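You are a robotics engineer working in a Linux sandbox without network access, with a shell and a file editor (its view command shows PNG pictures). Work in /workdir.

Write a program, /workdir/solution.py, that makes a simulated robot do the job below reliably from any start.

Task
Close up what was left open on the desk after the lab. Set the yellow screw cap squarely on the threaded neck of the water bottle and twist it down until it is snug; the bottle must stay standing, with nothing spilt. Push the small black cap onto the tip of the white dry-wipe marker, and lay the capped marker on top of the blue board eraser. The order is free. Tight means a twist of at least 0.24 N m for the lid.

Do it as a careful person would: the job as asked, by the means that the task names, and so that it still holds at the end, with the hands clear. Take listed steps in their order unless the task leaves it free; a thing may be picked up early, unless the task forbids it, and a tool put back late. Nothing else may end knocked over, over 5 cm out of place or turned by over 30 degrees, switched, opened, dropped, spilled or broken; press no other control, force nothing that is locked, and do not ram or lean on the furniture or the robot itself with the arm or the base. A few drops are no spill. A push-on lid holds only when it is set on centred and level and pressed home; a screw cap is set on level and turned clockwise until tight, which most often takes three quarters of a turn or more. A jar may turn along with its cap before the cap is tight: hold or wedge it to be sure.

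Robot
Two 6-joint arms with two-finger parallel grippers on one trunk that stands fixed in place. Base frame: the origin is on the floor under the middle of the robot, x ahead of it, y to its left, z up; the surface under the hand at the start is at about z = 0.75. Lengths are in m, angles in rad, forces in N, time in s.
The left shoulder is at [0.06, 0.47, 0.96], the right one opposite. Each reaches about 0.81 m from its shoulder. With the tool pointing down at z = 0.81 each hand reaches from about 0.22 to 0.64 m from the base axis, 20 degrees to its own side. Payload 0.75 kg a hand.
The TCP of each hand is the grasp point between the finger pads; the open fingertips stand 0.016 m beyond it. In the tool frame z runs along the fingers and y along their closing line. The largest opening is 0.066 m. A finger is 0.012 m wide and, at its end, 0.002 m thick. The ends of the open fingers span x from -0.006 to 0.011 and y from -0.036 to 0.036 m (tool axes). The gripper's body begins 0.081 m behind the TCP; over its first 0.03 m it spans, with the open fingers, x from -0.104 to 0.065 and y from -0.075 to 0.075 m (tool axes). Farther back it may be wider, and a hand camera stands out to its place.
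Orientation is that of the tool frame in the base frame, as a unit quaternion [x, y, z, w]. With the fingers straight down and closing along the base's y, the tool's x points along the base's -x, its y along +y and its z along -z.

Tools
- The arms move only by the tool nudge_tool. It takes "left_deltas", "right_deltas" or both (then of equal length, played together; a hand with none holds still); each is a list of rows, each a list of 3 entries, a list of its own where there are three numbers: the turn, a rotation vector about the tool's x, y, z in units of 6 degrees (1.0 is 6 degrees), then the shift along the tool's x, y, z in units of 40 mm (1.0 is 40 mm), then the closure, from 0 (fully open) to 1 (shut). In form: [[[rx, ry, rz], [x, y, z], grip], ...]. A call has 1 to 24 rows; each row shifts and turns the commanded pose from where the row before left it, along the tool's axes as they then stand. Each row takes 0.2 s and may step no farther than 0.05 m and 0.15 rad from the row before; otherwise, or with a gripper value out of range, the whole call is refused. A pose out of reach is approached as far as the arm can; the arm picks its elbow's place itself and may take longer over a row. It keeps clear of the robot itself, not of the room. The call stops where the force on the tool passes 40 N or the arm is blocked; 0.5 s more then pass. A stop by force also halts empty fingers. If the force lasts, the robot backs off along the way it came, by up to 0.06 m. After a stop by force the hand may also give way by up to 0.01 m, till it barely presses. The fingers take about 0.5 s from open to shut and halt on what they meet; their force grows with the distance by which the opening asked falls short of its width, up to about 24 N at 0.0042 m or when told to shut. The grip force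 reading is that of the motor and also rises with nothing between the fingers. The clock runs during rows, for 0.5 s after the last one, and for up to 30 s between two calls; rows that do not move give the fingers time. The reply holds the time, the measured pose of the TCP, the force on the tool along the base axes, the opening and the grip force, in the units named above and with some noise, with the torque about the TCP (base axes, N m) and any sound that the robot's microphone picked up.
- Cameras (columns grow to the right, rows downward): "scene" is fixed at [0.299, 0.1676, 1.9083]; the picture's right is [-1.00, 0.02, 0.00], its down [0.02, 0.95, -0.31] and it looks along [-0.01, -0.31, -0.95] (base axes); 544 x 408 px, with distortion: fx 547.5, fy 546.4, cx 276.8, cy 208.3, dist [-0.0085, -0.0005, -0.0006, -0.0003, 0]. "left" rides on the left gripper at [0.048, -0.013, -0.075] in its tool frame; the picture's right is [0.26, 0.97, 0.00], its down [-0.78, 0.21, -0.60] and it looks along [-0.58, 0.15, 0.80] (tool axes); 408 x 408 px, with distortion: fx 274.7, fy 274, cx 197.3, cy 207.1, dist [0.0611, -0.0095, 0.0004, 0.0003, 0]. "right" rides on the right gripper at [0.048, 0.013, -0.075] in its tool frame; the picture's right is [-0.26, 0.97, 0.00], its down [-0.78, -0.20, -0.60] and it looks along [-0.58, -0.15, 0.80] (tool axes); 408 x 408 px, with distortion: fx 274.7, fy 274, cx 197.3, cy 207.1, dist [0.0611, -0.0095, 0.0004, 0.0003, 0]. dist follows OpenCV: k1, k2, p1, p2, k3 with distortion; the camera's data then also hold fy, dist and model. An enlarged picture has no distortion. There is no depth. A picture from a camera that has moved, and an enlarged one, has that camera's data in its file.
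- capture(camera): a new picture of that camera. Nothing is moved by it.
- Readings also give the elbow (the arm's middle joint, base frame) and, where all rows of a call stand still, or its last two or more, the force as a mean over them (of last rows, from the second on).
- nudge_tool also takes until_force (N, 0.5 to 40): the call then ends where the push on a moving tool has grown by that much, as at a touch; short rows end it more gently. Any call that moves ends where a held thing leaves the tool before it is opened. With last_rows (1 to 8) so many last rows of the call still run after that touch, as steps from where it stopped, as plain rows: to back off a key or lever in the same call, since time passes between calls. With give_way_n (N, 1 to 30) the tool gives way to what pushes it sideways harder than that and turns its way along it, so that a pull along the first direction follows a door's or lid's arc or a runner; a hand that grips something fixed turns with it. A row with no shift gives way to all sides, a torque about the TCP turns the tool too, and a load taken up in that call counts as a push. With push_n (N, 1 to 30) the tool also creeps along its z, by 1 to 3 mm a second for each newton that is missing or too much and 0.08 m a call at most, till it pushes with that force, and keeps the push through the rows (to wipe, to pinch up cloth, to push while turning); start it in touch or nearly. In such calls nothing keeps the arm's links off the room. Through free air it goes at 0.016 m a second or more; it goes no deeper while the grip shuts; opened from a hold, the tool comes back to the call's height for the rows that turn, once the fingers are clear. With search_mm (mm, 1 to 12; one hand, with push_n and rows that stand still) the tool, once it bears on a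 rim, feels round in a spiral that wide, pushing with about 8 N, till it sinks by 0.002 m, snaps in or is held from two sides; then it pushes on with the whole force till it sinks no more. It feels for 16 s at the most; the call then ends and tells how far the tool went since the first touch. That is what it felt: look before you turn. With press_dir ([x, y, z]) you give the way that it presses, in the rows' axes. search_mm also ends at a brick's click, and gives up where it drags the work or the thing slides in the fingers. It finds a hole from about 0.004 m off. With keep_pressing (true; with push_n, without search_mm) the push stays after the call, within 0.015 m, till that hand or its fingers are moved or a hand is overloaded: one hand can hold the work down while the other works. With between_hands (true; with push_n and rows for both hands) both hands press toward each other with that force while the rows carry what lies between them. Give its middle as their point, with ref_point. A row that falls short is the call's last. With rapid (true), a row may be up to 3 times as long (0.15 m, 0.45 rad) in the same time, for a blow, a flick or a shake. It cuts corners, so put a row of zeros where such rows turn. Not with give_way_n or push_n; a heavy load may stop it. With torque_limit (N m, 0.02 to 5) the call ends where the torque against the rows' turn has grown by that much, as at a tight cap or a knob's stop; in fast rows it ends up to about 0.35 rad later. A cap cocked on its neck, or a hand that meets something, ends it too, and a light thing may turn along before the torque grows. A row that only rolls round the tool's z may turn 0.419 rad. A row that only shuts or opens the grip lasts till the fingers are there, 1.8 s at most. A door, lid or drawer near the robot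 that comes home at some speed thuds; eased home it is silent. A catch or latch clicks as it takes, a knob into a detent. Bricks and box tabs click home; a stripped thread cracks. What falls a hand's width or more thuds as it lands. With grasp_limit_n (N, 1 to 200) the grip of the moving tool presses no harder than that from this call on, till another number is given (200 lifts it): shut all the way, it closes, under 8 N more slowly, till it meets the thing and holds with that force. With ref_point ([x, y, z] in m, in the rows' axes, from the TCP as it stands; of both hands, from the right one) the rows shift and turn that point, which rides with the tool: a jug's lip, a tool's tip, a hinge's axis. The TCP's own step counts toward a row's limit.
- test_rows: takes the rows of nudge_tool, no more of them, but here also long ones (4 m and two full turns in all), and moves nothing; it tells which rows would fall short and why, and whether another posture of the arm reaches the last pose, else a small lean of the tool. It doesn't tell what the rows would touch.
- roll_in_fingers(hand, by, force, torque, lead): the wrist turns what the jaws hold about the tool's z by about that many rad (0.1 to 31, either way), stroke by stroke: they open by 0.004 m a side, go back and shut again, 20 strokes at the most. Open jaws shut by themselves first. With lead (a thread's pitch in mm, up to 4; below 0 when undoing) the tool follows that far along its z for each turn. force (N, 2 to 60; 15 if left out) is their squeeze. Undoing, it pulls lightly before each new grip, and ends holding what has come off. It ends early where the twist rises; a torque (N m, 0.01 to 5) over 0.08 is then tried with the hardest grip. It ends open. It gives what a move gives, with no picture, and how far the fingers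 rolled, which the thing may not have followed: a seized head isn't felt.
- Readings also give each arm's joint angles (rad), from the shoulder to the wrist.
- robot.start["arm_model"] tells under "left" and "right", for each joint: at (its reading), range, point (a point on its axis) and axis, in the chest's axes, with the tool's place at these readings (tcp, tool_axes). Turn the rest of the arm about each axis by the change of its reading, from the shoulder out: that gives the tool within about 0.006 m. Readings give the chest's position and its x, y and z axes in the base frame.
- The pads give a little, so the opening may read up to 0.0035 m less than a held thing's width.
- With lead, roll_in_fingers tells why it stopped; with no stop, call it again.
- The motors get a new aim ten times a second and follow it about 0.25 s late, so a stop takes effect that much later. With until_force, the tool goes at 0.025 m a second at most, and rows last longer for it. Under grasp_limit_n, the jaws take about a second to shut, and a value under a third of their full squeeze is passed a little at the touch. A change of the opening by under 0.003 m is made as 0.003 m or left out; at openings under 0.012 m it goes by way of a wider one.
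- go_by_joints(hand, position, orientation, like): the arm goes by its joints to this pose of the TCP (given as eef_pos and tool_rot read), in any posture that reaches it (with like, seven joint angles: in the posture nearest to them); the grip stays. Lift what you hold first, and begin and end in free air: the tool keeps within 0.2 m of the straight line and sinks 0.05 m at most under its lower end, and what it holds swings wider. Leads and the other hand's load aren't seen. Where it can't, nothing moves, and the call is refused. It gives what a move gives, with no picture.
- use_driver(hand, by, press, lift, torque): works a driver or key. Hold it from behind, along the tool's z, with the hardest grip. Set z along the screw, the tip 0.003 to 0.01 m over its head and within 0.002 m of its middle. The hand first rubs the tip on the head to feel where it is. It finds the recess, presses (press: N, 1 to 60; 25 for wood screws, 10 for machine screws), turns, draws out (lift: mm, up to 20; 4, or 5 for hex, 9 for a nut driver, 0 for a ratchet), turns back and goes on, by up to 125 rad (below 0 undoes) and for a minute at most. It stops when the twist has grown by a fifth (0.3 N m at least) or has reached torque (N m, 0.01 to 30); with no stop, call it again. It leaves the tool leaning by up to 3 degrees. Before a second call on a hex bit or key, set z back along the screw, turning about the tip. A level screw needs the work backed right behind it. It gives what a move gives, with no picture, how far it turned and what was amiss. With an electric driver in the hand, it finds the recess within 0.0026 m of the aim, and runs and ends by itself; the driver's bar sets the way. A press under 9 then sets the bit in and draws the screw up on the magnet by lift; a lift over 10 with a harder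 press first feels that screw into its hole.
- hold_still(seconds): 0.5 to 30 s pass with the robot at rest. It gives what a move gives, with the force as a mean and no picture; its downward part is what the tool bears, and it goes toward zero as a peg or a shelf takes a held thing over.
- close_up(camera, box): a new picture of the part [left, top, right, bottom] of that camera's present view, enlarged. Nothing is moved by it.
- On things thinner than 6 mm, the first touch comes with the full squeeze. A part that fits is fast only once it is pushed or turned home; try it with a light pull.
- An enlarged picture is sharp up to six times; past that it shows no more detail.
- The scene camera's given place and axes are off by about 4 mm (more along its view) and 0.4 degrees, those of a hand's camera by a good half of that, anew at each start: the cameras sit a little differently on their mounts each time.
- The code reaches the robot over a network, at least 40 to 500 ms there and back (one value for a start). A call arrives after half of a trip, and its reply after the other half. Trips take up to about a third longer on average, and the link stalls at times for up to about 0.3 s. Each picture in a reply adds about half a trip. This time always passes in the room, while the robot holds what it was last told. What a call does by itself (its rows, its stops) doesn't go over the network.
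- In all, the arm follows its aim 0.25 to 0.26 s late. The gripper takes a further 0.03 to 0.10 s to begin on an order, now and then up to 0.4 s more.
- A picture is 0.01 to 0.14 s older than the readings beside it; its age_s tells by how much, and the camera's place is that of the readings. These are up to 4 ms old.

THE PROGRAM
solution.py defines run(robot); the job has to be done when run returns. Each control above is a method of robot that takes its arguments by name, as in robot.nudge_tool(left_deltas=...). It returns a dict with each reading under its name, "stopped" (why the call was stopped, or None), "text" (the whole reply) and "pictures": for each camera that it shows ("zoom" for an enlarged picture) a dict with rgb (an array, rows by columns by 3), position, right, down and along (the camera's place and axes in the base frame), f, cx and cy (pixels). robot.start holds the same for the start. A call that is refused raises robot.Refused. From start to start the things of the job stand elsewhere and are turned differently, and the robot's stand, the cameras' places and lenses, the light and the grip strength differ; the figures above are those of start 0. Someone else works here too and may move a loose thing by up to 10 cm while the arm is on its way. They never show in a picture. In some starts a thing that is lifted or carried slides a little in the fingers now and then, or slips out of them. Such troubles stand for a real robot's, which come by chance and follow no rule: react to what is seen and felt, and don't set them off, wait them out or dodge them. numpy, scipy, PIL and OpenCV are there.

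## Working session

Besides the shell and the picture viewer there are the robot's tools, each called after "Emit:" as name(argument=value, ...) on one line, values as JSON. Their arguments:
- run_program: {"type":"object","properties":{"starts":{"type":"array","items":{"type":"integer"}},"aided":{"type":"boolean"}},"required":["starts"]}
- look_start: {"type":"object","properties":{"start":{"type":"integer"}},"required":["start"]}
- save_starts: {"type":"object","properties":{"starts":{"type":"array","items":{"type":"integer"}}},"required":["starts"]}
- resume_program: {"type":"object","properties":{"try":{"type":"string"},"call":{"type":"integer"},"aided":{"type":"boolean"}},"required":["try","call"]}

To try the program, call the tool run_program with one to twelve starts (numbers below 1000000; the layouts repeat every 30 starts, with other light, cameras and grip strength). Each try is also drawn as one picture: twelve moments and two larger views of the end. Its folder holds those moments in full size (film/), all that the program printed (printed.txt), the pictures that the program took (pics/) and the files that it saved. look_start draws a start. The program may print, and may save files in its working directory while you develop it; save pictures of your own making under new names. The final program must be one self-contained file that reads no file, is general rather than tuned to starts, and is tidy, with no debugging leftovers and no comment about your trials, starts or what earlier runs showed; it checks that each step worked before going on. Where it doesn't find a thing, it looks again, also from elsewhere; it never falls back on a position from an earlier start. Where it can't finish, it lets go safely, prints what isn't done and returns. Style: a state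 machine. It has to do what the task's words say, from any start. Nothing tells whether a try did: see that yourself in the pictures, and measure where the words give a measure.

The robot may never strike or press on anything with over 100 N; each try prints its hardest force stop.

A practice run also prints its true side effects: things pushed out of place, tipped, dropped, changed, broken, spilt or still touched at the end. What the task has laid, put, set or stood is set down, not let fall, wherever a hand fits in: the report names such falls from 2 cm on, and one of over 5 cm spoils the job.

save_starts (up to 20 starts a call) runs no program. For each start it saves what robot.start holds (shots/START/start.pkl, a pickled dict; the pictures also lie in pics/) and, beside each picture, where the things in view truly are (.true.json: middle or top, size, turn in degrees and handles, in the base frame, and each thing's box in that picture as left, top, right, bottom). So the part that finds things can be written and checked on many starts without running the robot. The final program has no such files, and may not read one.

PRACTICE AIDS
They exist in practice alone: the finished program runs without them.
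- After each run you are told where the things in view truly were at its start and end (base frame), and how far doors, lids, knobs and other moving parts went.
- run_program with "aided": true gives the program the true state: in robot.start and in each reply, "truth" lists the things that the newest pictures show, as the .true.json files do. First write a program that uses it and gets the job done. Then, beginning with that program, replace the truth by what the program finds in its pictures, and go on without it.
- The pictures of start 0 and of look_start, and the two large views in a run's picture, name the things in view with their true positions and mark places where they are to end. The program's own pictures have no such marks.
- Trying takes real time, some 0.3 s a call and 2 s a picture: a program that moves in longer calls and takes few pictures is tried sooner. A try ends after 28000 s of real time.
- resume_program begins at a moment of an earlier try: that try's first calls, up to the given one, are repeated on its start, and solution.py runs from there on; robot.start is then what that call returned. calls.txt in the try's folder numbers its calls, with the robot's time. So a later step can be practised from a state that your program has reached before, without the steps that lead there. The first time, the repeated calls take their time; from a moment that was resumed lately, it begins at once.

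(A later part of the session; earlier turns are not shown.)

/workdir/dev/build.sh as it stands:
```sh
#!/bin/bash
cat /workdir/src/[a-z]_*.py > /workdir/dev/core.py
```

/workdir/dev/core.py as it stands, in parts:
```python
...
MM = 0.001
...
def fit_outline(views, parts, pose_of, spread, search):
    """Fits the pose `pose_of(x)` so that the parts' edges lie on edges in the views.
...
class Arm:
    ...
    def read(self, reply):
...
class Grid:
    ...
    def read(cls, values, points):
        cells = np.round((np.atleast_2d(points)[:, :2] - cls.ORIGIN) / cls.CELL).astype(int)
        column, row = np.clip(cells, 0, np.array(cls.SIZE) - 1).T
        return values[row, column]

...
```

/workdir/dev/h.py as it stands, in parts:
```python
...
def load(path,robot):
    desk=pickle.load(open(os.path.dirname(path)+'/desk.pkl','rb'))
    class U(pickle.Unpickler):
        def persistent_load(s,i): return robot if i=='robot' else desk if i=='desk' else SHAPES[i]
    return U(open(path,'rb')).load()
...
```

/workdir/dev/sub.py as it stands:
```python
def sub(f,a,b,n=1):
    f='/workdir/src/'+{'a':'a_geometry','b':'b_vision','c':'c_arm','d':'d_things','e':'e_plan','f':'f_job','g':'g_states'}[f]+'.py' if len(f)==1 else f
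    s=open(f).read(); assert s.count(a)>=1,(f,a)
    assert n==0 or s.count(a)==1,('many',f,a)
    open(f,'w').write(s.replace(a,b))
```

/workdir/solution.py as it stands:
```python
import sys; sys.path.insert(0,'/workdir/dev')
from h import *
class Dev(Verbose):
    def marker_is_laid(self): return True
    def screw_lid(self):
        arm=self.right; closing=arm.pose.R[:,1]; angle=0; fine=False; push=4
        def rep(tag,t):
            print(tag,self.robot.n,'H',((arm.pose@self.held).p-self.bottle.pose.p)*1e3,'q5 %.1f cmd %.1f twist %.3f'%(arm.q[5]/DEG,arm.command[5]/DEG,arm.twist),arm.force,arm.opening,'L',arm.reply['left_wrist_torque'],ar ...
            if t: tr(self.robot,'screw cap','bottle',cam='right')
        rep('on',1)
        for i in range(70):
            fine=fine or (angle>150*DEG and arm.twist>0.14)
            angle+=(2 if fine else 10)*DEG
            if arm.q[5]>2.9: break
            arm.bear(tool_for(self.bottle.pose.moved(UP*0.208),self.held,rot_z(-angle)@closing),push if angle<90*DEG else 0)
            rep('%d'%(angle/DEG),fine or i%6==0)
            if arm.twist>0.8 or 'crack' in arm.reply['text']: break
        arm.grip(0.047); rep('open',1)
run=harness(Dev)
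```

```bash
cd /workdir; cat runs/017_start3/out.txt
```

```text
== start call 0 t 0 real 0
== survey call 6 t 4.8 real 7
      fit 8 seat_camera [ 2.31 -2.28  3.04] [ 0.02  0.01 -0.03] 1.00 1.00
      look 8 right True [-1.58  2.03  1.8 ] [ 2.38  1.04 -2.05]
      look 10 right True [-1.85 -0.23 -0.07] [ 0.13  0.37 -0.08]
      look 12 right True [-0.17  0.26 -1.12] [-0.11 -0.03 -0.06]
      look 14 right True [-0.09  0.3   0.  ] [-0.07 -0.18 -0.01]
      found bottle [ 289.94 -380.    856.5 ] tilt 0.0 az 0
      found eraser [ 385.15 -257.44  764.  ] tilt 0.0 az 0
      found screw cap [ 241.15 -311.59  756.5 ] tilt 0.0 az 0
      found marker [540.29 -73.24 758.5 ] tilt 90.0 az 45
      found marker cap [ 382.14 -127.47  767.  ] tilt 0.0 az 0
== shift_bottle call 14 t 21.1 real 28
   bottle pick p[0.292, -0.378, 0.959] lean0 az-135 q[ 2.2 -0.   1.2 -0.4] | put p[0.334, -0.174, 0.959] lean0 az-135 q[1.7 0.  1.3 0. ]
      look 17 right True [ 0.32 -0.02 -0.91] [ 0.07 -0.07 -0.04]
      fit 18 fit_resting [0.34 1.27 0.  ] [0. 0. 0.] 1.00 0.99
      look 20 right True [-0.15 -0.28  0.03] [ 0.06 -0.03 -0.02]
      fit 21 fit_resting [-0.12 -0.54  0.  ] [ 0.  0. -0.] 1.00 0.89
      settle True in 3 25 err [0.15 0.58 0.31] [-0.05 -0.01 -0.12] F [-0.2, 0.5, 6.9] T [-0.1, 0.3, -0.01] w 0.048
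      grip 26 0.0261 33.1
      fit 28 sight_in_hand [11.15 10.44  0.96] [ 2.96 -3.22  0.22] 0.62 0.95
      in hand True moved [-7.15 -0.19 -0.63] [ 0.18 -4.37 -0.21] middle [ 295.29 -374.96  871.97] tilt 4.5 az -140
      truth bottle [0.29, -0.38, 0.872] yaw -81.0 tilt 1 [0.765, 0.978]
      look 32 right True [ 0.03 -0.01  0.13] [ 0.06 -0.03  0.08]
      fit 33 sight_in_hand [ 7.51  6.77 -0.17] [ 2.04 -2.27 -0.19] 0.65 0.95
      in hand True moved [-4.44 -0.22 -0.09] [ 0.15 -3.05  0.2 ] middle [ 334.94 -174.37  867.81] tilt 2.7 az -142
      truth bottle [0.33, -0.18, 0.867] yaw -86.0 tilt 2 [0.759, 0.975]
      settle True in 4 38 err [ 0.25  0.12 -1.15] [-0.25  0.59 -0.03] F [-11.5, -12.8, -7.8] T [0.33, -0.42, 0.05] w 0.0257
      truth bottle [0.321, -0.188, 0.856] yaw -86.0 tilt 0 [0.75, 0.963]
      believed [ 330.84 -176.69  856.5 ]
      look 45 right True [-0.06  0.08  0.01] [-0.1  -0.03  0.  ]
      fit 46 fit_resting [-0.05 -2.97  0.  ] [0. 0. 0.] 1.00 0.06
shift_bottle: the bottle is not where it was
== end call 46 t 57.0 real 84
```

View /workdir/runs/017_start3/fits0.png

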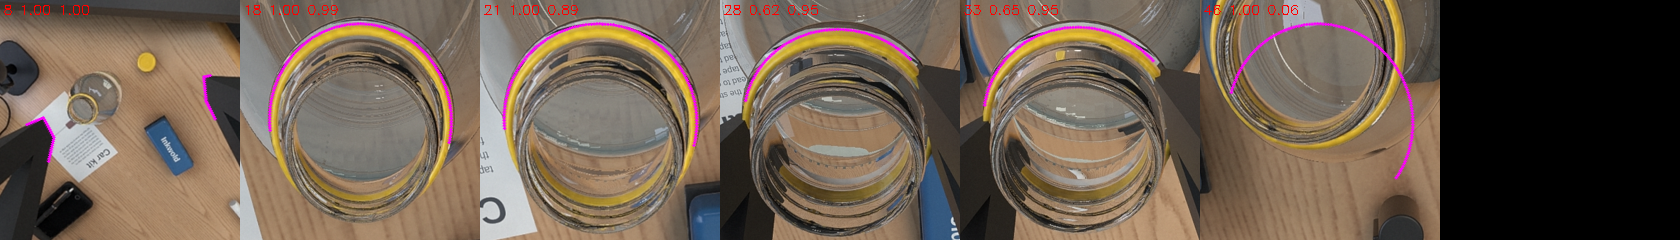

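```bash
cd /workdir/dev; python - <<'E'
from sub import sub
sub('f',"""        fit = fit_outline([view], shape.parts, pose_of, np.array([0.002, 0.0007, 0.002, 0.01, 0.06, 0.01]), 5 * MM)
""","""        tilts = [1e-4] * 3 if self.carried is self.bottle else [0.01, 0.06, 0.01]
        fit = fit_outline([view], shape.parts, pose_of, np.r_[0.002, 0.0007, 0.002, tilts], 5 * MM)
""")
E
bash build.sh; sed -i "s/^run=.*/run=harness(Dev,resume=('017_start3',14))/" ../solution.py
```

```text
(no output)
```

Emit:
resume_program(try="017_start3", call=14, aided=true)

```text
start 3: the program ran to its end; ended at 178 s after 153 calls; force stops 0; side effects: spare water was pushed out of place; spare water is still touched; picture: runs/018_start3/film.png
truly, at the start (base frame, m): dry-wipe marker middle [0.541, -0.073, 0.758], turned -45.0 degrees; board eraser middle [0.385, -0.257, 0.764], turned 37.0 degrees; water bottle middle [0.289, -0.38, 0.856], turned -81.0 degrees; microphone mute key middle [0.264, -0.54, 0.925], slid to -0.0 (shut 0.0, open 0.002); microphone head middle [0.264, -0.54, 0.87], turned to -0.0 degrees (shut 0.0, open 35.0); lid middle [0.24, -0.311, 0.756], turned -45.0 degrees; kit leaflet middle [0.386, -0.443, 0.751], its own corners [[0.296, -0.453, 0.75], [0.366, -0.531, 0.751], [0.476, -0.432, 0.75], [0.406, -0.354, 0.75]], 100% lying open; desk microphone middle [0.264, -0.54, 0.8], turned -45.0 degrees; monitor screen middle [0.565, -0.657, 1.033], turned to -0.0 degrees (shut 0.0, open 15.0); phone home key middle [0.503, -0.433, 0.761], slid to -0.0 (shut 0.0, open 0.002); microphone cord middle [0.398, -0.617, 0.781]; marker cap middle [0.383, -0.128, 0.767], turned -45.0 degrees; pen middle [0.534, -0.489, 0.765],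 turned -42.0 degrees; white bottle cap middle [0.301, -0.654, 0.76], turned -45.0 degrees; mobile phone middle [0.55, -0.479, 0.755], turned -45.0 degrees
truly, at the end (base frame, m): dry-wipe marker middle [0.541, -0.073, 0.758], turned -45.0 degrees; board eraser middle [0.385, -0.257, 0.764], turned 37.0 degrees; water bottle middle [0.332, -0.18, 0.857], turned -84.0 degrees; lid middle [0.332, -0.18, 0.96], turned 72.0 degrees; marker cap middle [0.383, -0.128, 0.767], turned -45.0 degrees; kit leaflet middle [0.386, -0.443, 0.751], its own corners [[0.296, -0.453, 0.75], [0.366, -0.531, 0.751], [0.476, -0.432, 0.75], [0.406, -0.354, 0.75]], 100% lying open; top left desk drawer middle [0.503, -0.165, 0.614], slid to 0.0 (shut 0.0, open 0.4); microphone mute key middle [0.264, -0.54, 0.925], slid to -0.0 (shut 0.0, open 0.002); microphone head middle [0.264, -0.54, 0.87], turned to -0.0 degrees (shut 0.0, open 35.0); pen middle [0.534, -0.489, 0.765], turned -42.0 degrees; desk microphone middle [0.264, -0.54, 0.8], turned -45.0 degrees; mobile phone middle [0.55, -0.479, 0.755], turned -45.0 degrees
truly, parts that move: microphone mute key slides from 0 (shut) to 2 (open) mm: -0 at the start, -0 to -0 on the way, -0 at the end; microphone head turns from 0 (shut) to 35 (open) degrees: -0 at the start, -0 to -0 on the way, -0 at the end; monitor screen turns from 0 (shut) to 15 (open) degrees: -0 at the start, -0 to -0 on the way, -0 at the end; phone home key slides from 0 (shut) to 2 (open) mm: -0 at the start, -0 to -0 on the way, -0 at the end; top left desk drawer slides from 0 (shut) to 400 (open) mm: 0 at the start, 0 to 0 on the way, 0 at the end; middle left desk drawer slides from 0 (shut) to 400 (open) mm: 0 at the start, 0 to 0 on the way, 0 at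 the end
```

```bash
cd /workdir; python - <<'E'
import re
L=open('runs/018_start3/out.txt').read().split('\n')
out=[]
for l in L:
    m=re.match(r'\s+truth (screw cap|bottle) (\[.*?\]) yaw (\S+) tilt (\S+)',l)
    if m and out: out[-1]+=f'  |{m[1][:3]} {m[2]} y{m[3]} t{m[4]}'
    else: out.append(l.strip())
print('\n'.join(out))
E
```

```text
== shift_bottle call 14 t 0 real 0
bottle pick p[0.292, -0.378, 0.959] lean0 az-135 q[ 2.2 -0.   1.2 -0.4] | put p[0.334, -0.174, 0.959] lean0 az-135 q[1.7 0.  1.3 0. ]
look 17 right True [ 0.03 -0.19 -0.86] [ 0.1  -0.04  0.01]
fit 18 fit_resting [0.21 1.08 0.  ] [0. 0. 0.] 1.00 0.96
look 20 right True [-0.01 -0.06 -0.22] [ 0.01 -0.05 -0.02]
fit 21 fit_resting [-0.08 -0.28  0.  ] [0. 0. 0.] 1.00 0.91
settle True in 4 26 err [-0.02  0.58 -0.65] [-0.08  0.14 -0.12] F [1.4, 2.2, 4.4] T [0.07, 0.01, -0.02] w 0.048
grip 27 0.0261 32.8
fit 29 sight_in_hand [ 0.05  0.04 -1.52] [ 0. -0.  0.] 0.63 0.89
in hand True moved [-0.07 -0.01  1.52] [ 0. -0. -0.] middle [ 290.03 -379.3   869.66] tilt 0.2 az -28  |bot [0.29, -0.379, 0.871] y-81.0 t1
look 33 right True [ 0.06 -0.38 -0.17] [ 0.09 -0.03 -0.05]
fit 34 sight_in_hand [-0.21 -0.14 -0.47] [ 0. -0. -0.] 0.65 0.94
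in hand True moved [0.25 0.05 0.48] [ 0. -0.  0.] middle [ 331.31 -177.99  869.08] tilt 0.2 az 93  |bot [0.332, -0.178, 0.87] y-86.0 t1
settle True in 6 41 err [-0.68 -0.3  -1.88] [-0.44  0.46  0.01] F [-12.5, -15.1, -9.1] T [0.24, -0.36, 0.02] w 0.0261  |bot [0.332, -0.178, 0.856] y-86.0 t0
believed [ 330.35 -177.68  856.5 ]
look 46 right True [0.08 0.08 0.11] [-0.05 -0.01 -0.03]
fit 47 fit_resting [1.9  0.45 0.  ] [0. 0. 0.] 1.00 0.89
== steady_bottle call 47 t 55.1 real 50
look 49 right True [-0.06 -0.03  0.14] [ 0.02 -0.03  0.04]
fit 50 fit_resting [-0.2   0.28  0.  ] [0. 0. 0.] 1.00 0.98
fit 54 seat_camera [-5.42 -3.24 11.69] [0.   0.   0.01] 1.00 0.65
look 54 left True [-10.5   -1.02  -2.36] [ 1.16 -3.58 -2.78]
fit 56 seat_camera [-0.82 -1.28  2.99] [0.   0.   0.01] 1.00 0.76
look 56 left True [-0.36  0.66 -0.55] [-0.07 -0.26  0.13]
fit 58 seat_camera [-0.69 -1.26  3.16] [ 0.01  0.   -0.01] 1.00 0.85
look 58 left True [ 1.35 -3.17 -1.09] [-0.03  0.03  0.02]
look 59 right True [-1.1  -1.76  0.1 ] [-0.12  0.17 -0.09]
fit 60 fit_resting [0.04 0.02 0.  ] [ 0.  0. -0.] 1.00 0.96
settle True in 2 63 err [-0.27  0.01 -0.51] [ 0.24 -0.17 -0.05] F [-9.4, 17.3, 6.7] T [0.01, -0.12, -0.09] w 0.0659
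grip 64 0.0526 32.7
look 65 right True [-0.16 -0.13  0.37] [-0.02  0.01 -0.03]
fit 66 fit_resting [ 0.79 -0.31  0.  ] [ 0.  0. -0.] 1.00 0.75
== set_lid_on call 66 t 75.4 real 77
look 69 right True [-1.15  1.23 -0.03] [0.09 0.26 0.06]
fit 70 fit_resting [-0.1   0.37  0.  ] [ 0.  0. -0.] 1.00 0.95
look 72 right True [-0.11  0.21 -0.07] [0.03 0.13 0.08]
fit 73 fit_resting [0.02 0.07 0.  ] [0. 0. 0.] 1.00 0.98
settle True in 2 76 err [0.22 0.53 0.26] [ 0.18 -0.01  0.15] F [-1.2, 1.1, 3.6] T [0.2, -0.2, 0.04] w 0.048
grip 77 0.0304 32.4
fit 79 sight_in_hand [-0.18  0.05  0.12] [-0.03  0.79  0.  ] 0.72 1.00
in hand True moved [-0.09 -0.06 -0.12] [-0.03 -0.79  0.  ] middle [ 241.16 -310.85  802.65] tilt 0.6 az -46  |scr [0.241, -0.311, 0.803] y-45.0 t1
look 83 right False [0. 0. 0.] [0. 0. 0.]
fit 84 fit_resting [-1.25 -2.73  0.  ] [0. 0. 0.] 0.93 0.96
fit 86 sight_in_hand [ 0.24  0.01 -1.08] [-0.52  0.85 -0.06] 0.73 0.99
in hand True moved [0.31 0.11 1.08] [-0.03 -1.    0.06] middle [ 333.22 -178.11  981.69] tilt 0.9 az 44  |scr [0.333, -0.178, 0.981] y-18.0 t1
look 87 right True [-0.01  0.04 -0.08] [0.06 0.01 0.08]
fit 88 fit_resting [0.57 0.26 0.  ] [ 0.  0. -0.] 0.80 0.83
settle True in 11 101 err [-0.12  0.19  2.58] [ 0.37 -0.22  0.03] F [0.5, 0.3, -6.6] T [0.19, -0.06, 0.01] w 0.0304
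== screw_lid call 102 t 114.8 real 153
on 102 H [  1.25   0.69 208.77] q5 -164.1 cmd -164.0 twist 0.006 [-2.9 -1.5  4.6] 0.0304 L [-0.06, -0.01, 0.01] 0.0523  |scr [0.334, -0.179, 0.964] y-18.0 t0  |bot [0.333, -0.179, 0.857] y-85.0 t0
10 104 H [  1.03   1.03 206.95] q5 -153.7 cmd -153.7 twist 0.002 [ 7.3  7.5 15.8] 0.0304 L [0.07, -0.01, -0.03] 0.0523  |scr [0.333, -0.179, 0.963] y-28.0 t0  |bot [0.333, -0.179, 0.857] y-85.0 t0
20 106 H [  1.14   0.73 206.77] q5 -143.2 cmd -143.4 twist -0.004 [ 6.5  6.5 21.2] 0.0304 L [-0.02, -0.09, -0.05] 0.0523
29 107 H [  1.12   0.94 206.85] q5 -133.0 cmd -133.2 twist 0.023 [ 4.   4.6 20.4] 0.0304 L [0.14, -0.03, 0.06] 0.0523
40 108 H [  0.97   0.71 206.83] q5 -123.3 cmd -123.0 twist 0.050 [ 6.   5.  17.1] 0.0304 L [0.05, -0.05, -0.07] 0.0523
50 109 H [  0.39   0.39 206.72] q5 -113.3 cmd -112.8 twist 0.041 [ 5.4  6.9 14.5] 0.0304 L [-0.02, -0.09, -0.03] 0.0523
59 110 H [ -1.63  -0.98 206.71] q5 -102.8 cmd -102.7 twist 0.028 [-4.2 -6.9 -1.1] 0.0304 L [0.01, -0.1, 0.08] 0.0519
70 111 H [ -2.96  -1.1  206.57] q5 -92.9 cmd -92.7 twist 0.065 [-8.5 -9.4 -6.5] 0.0304 L [0.08, -0.05, -0.03] 0.0519  |scr [0.329, -0.181, 0.962] y-88.0 t0  |bot [0.33, -0.181, 0.857] y-85.0 t0
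80 113 H [ -2.62  -0.92 206.36] q5 -82.4 cmd -82.7 twist 0.031 [-10.3 -11.9  -5. ] 0.0304 L [0.07, 0.0, 0.0] 0.0519
90 114 H [ -1.73  -0.68 206.36] q5 -72.9 cmd -72.8 twist 0.039 [-10.  -10.8  -5.8] 0.0304 L [0.07, 0.05, -0.03] 0.0519
100 115 H [ -1.46  -0.66 206.21] q5 -62.7 cmd -62.9 twist 0.055 [-12.7 -12.4  -9.1] 0.0304 L [0.09, 0.09, -0.03] 0.0519
110 116 H [ -0.66  -0.5  206.35] q5 -53.4 cmd -53.1 twist 0.041 [-13.  -10.9 -10.3] 0.0304 L [0.02, 0.06, -0.06] 0.0519
119 117 H [ -0.72  -0.47 205.99] q5 -43.3 cmd -43.3 twist 0.025 [-13.1 -14.1  -7.7] 0.0304 L [0.05, 0.08, 0.01] 0.0519
129 118 H [ -0.33  -0.4  206.05] q5 -33.7 cmd -33.6 twist 0.093 [-14.1 -13.4  -6.4] 0.0304 L [0.1, 0.1, 0.11] 0.0519  |scr [0.332, -0.18, 0.962] y-148.0 t0  |bot [0.331, -0.18, 0.857] y-84.0 t1
139 120 H [ -0.44  -0.25 205.85] q5 -23.9 cmd -23.9 twist 0.125 [-9.6 -7.8  0.6] 0.0304 L [0.05, 0.06, 0.05] 0.0519
149 121 H [ -0.61   0.25 205.72] q5 -14.0 cmd -14.2 twist 0.131 [-10.4  -9.1  -2.3] 0.0304 L [0.06, -0.02, 0.1] 0.0519
159 122 H [ -0.08   0.44 205.66] q5 -4.5 cmd -4.5 twist 0.061 [-12.5 -10.   -1.9] 0.0304 L [0.03, 0.03, -0.01] 0.0519
169 123 H [ -0.07   0.65 205.67] q5 4.9 cmd 5.2 twist 0.108 [-10.6  -8.8  -1.1] 0.0304 L [-0.04, 0.04, -0.01] 0.0519
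179 124 H [  0.41   0.66 205.28] q5 14.8 cmd 14.8 twist 0.089 [-12.3  -8.9  -0.4] 0.0304 L [0.02, 0.07, -0.03] 0.0519
189 125 H [  0.69   0.93 205.31] q5 24.4 cmd 24.5 twist 0.117 [-2.8 -0.8  9.4] 0.0304 L [0.05, 0.1, -0.03] 0.0519  |scr [0.333, -0.179, 0.961] y152.0 t1  |bot [0.332, -0.179, 0.857] y-84.0 t1
199 127 H [  1.03   1.26 205.31] q5 34.0 cmd 34.2 twist 0.090 [-2.6 -0.5  8.7] 0.0304 L [-0.08, 0.15, -0.07] 0.0519
209 128 H [  1.47   1.55 205.22] q5 43.7 cmd 44.0 twist 0.084 [ 6.3  8.7 19.3] 0.0304 L [0.02, 0.15, -0.06] 0.0519
219 129 H [  1.66   1.61 204.97] q5 53.3 cmd 53.7 twist 0.097 [ 6.1  9.7 20.8] 0.0304 L [0.04, 0.19, -0.02] 0.0519
229 130 H [  0.72   1.2  204.82] q5 63.5 cmd 63.6 twist 0.079 [ 6.3  9.4 23.4] 0.0304 L [0.01, 0.12, -0.04] 0.0519
239 131 H [  0.86   0.95 204.74] q5 73.2 cmd 73.4 twist 0.047 [ 7.3  9.4 20.8] 0.0304 L [-0.09, 0.04, -0.19] 0.0519
249 132 H [  0.53   1.11 204.45] q5 82.5 cmd 83.3 twist 0.222 [ 5.7 10.7 22.5] 0.0304 L [-0.02, 0.1, -0.15] 0.0519  |scr [0.333, -0.179, 0.96] y93.0 t0  |bot [0.332, -0.179, 0.857] y-84.0 t0
251 134 H [  0.24   0.92 204.29] q5 84.3 cmd 85.3 twist 0.242 [ 6.9 11.3 21.4] 0.0304 L [0.02, 0.17, -0.19] 0.0519  |scr [0.332, -0.179, 0.96] y91.0 t0  |bot [0.332, -0.18, 0.857] y-84.0 t0
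253 136 H [ -0.78   0.44 204.47] q5 86.4 cmd 87.3 twist 0.268 [ 6.9 11.1 21.4] 0.0304 L [-0.05, 0.06, -0.26] 0.0519  |scr [0.332, -0.18, 0.96] y89.0 t0  |bot [0.332, -0.18, 0.857] y-84.0 t0
255 138 H [ -1.22   0.38 204.35] q5 88.1 cmd 89.3 twist 0.270 [ 4.5  6.8 15.1] 0.0304 L [-0.01, 0.03, -0.15] 0.0519  |scr [0.331, -0.18, 0.96] y87.0 t0  |bot [0.331, -0.18, 0.856] y-84.0 t0
257 140 H [ -1.26   0.17 204.1 ] q5 90.2 cmd 91.3 twist 0.314 [ 7.9 11.4 18.7] 0.0304 L [0.04, 0.07, -0.18] 0.0519  |scr [0.331, -0.18, 0.96] y86.0 t0  |bot [0.331, -0.18, 0.856] y-84.0 t0
259 142 H [ -1.08   0.23 204.08] q5 92.2 cmd 93.3 twist 0.372 [ 3.8  8.5 17.3] 0.0304 L [-0.02, 0.09, -0.23] 0.0519  |scr [0.331, -0.18, 0.96] y84.0 t0  |bot [0.331, -0.18, 0.856] y-84.0 t0
261 144 H [ -1.11   0.29 204.11] q5 93.9 cmd 95.3 twist 0.431 [ 5.  10.2 19.7] 0.0304 L [0.03, 0.04, -0.23] 0.0519  |scr [0.331, -0.18, 0.96] y82.0 t0  |bot [0.331, -0.18, 0.856] y-84.0 t0
263 146 H [ -1.02   0.3  203.91] q5 95.7 cmd 97.3 twist 0.412 [ 6.1 10.9 20.3] 0.0304 L [0.03, 0.09, -0.3] 0.0519  |scr [0.331, -0.18, 0.96] y81.0 t0  |bot [0.331, -0.18, 0.856] y-84.0 t0
265 148 H [ -0.92   0.43 203.92] q5 97.4 cmd 99.3 twist 0.505 [-2.7  4.8 11.7] 0.0304 L [0.02, 0.08, -0.34] 0.0519  |scr [0.331, -0.18, 0.96] y79.0 t0  |bot [0.331, -0.18, 0.857] y-84.0 t0
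267 150 H [ -1.03   0.42 204.02] q5 99.6 cmd 101.3 twist 0.429 [-4.9  0.2  7.7] 0.0304 L [-0.01, 0.13, -0.34] 0.0519  |scr [0.331, -0.18, 0.96] y77.0 t0  |bot [0.331, -0.18, 0.857] y-84.0 t0
269 152 H [ -0.99   0.42 203.92] q5 101.4 cmd 103.3 twist 0.467 [-2.1  4.  11.3] 0.0304 L [0.01, 0.06, -0.42] 0.0519  |scr [0.331, -0.18, 0.96] y76.0 t0  |bot [0.331, -0.18, 0.857] y-84.0 t0
271 154 H [ -0.89   0.33 204.02] q5 103.5 cmd 105.4 twist 0.468 [-1.3  5.3 10.7] 0.0304 L [0.03, 0.09, -0.49] 0.0519  |scr [0.332, -0.18, 0.96] y74.0 t0  |bot [0.332, -0.18, 0.857] y-84.0 t0
273 156 H [ -0.65   0.47 204.01] q5 105.5 cmd 107.4 twist 0.497 [-1.1  6.1  9.6] 0.0304 L [-0.06, 0.08, -0.55] 0.0519  |scr [0.332, -0.18, 0.96] y72.0 t0  |bot [0.332, -0.18, 0.857] y-84.0 t0
275 158 H [ -0.35   0.48 203.96] q5 106.4 cmd 109.4 twist 0.708 [-0.3  6.8 14.1] 0.0304 L [-0.02, 0.12, -0.61] 0.0519  |scr [0.332, -0.18, 0.96] y71.0 t0  |bot [0.332, -0.18, 0.857] y-84.0 t0
277 160 H [  0.14   0.34 204.07] q5 108.2 cmd 111.4 twist 0.751 [ 5.4 11.  17.9] 0.0304 L [0.01, 0.17, -0.61] 0.0519  |scr [0.332, -0.179, 0.96] y71.0 t0  |bot [0.332, -0.18, 0.857] y-84.0 t0
279 162 H [  0.62  -0.02 204.21] q5 110.6 cmd 113.4 twist 0.763 [ 4.4 10.3 19.9] 0.0304 L [0.07, 0.15, -0.56] 0.0519  |scr [0.333, -0.179, 0.96] y71.0 t0  |bot [0.332, -0.179, 0.857] y-84.0 t0
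281 164 H [  0.8   -0.36 204.  ] q5 112.2 cmd 115.5 twist 0.849 [-3.3  3.3 11.5] 0.0304 L [0.11, 0.19, -0.6] 0.0519  |scr [0.333, -0.179, 0.96] y71.0 t0  |bot [0.332, -0.179, 0.857] y-84.0 t0
open 166 H [  5.74  -5.22 201.57] q5 115.4 cmd 115.5 twist -0.012 [2.5 3.8 6.5] 0.0464 L [0.03, 0.04, 0.04] 0.0519  |scr [0.332, -0.18, 0.96] y72.0 t0  |bot [0.332, -0.18, 0.857] y-84.0 t0
== end call 167 t 177.6 real 295
```

View /workdir/runs/018_start3/film.png

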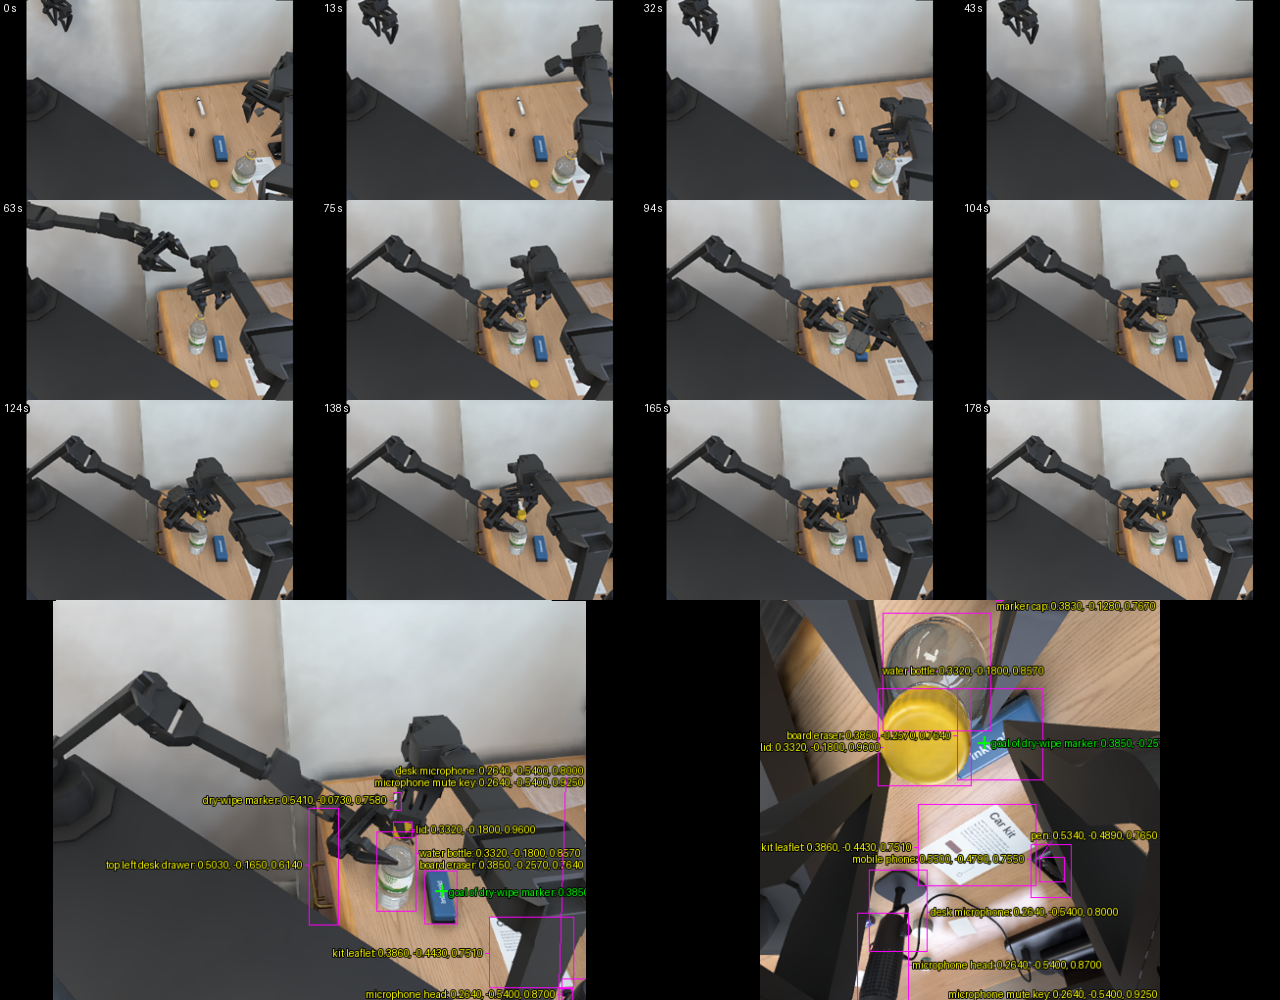

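```bash
cd /workdir/dev; python - <<'E'
import pickle
L=pickle.load(open('../runs/016_start0/log.pkl','rb'))
for n,k,r in L:
    if 'snap' in r['text']: print([l for l in r['text'].split('\n') if 'snap' in l],[k for k in r if 'hear' in k or 'sound' in k], list(r)); break
E
grep -rh "heard" ../runs/*/out.txt ../runs/*/printed.txt | sed 's/.*heard/heard/' | sort | uniq -c
```

```text
['heard: snap'] ['heard'] ['stopped', 'text', 'time', 'left_eef_pos', 'left_tool_rot', 'left_force', 'left_mean force', 'left_wrist_torque', 'left_width', 'left_finger_force', 'left_joint angles', 'left_elbow', 'right_eef_pos', 'right_tool_rot', 'right_force', 'right_mean force', 'right_wrist_torque', 'right_width', 'right_finger_force', 'right_joint angles', 'right_elbow', "right joints allow a turn about the tool's z of", 'chest position', 'chest axes', 'heard', 'truth', 'pictures']
      1 heard: snap']
      1 heard: thud']
```

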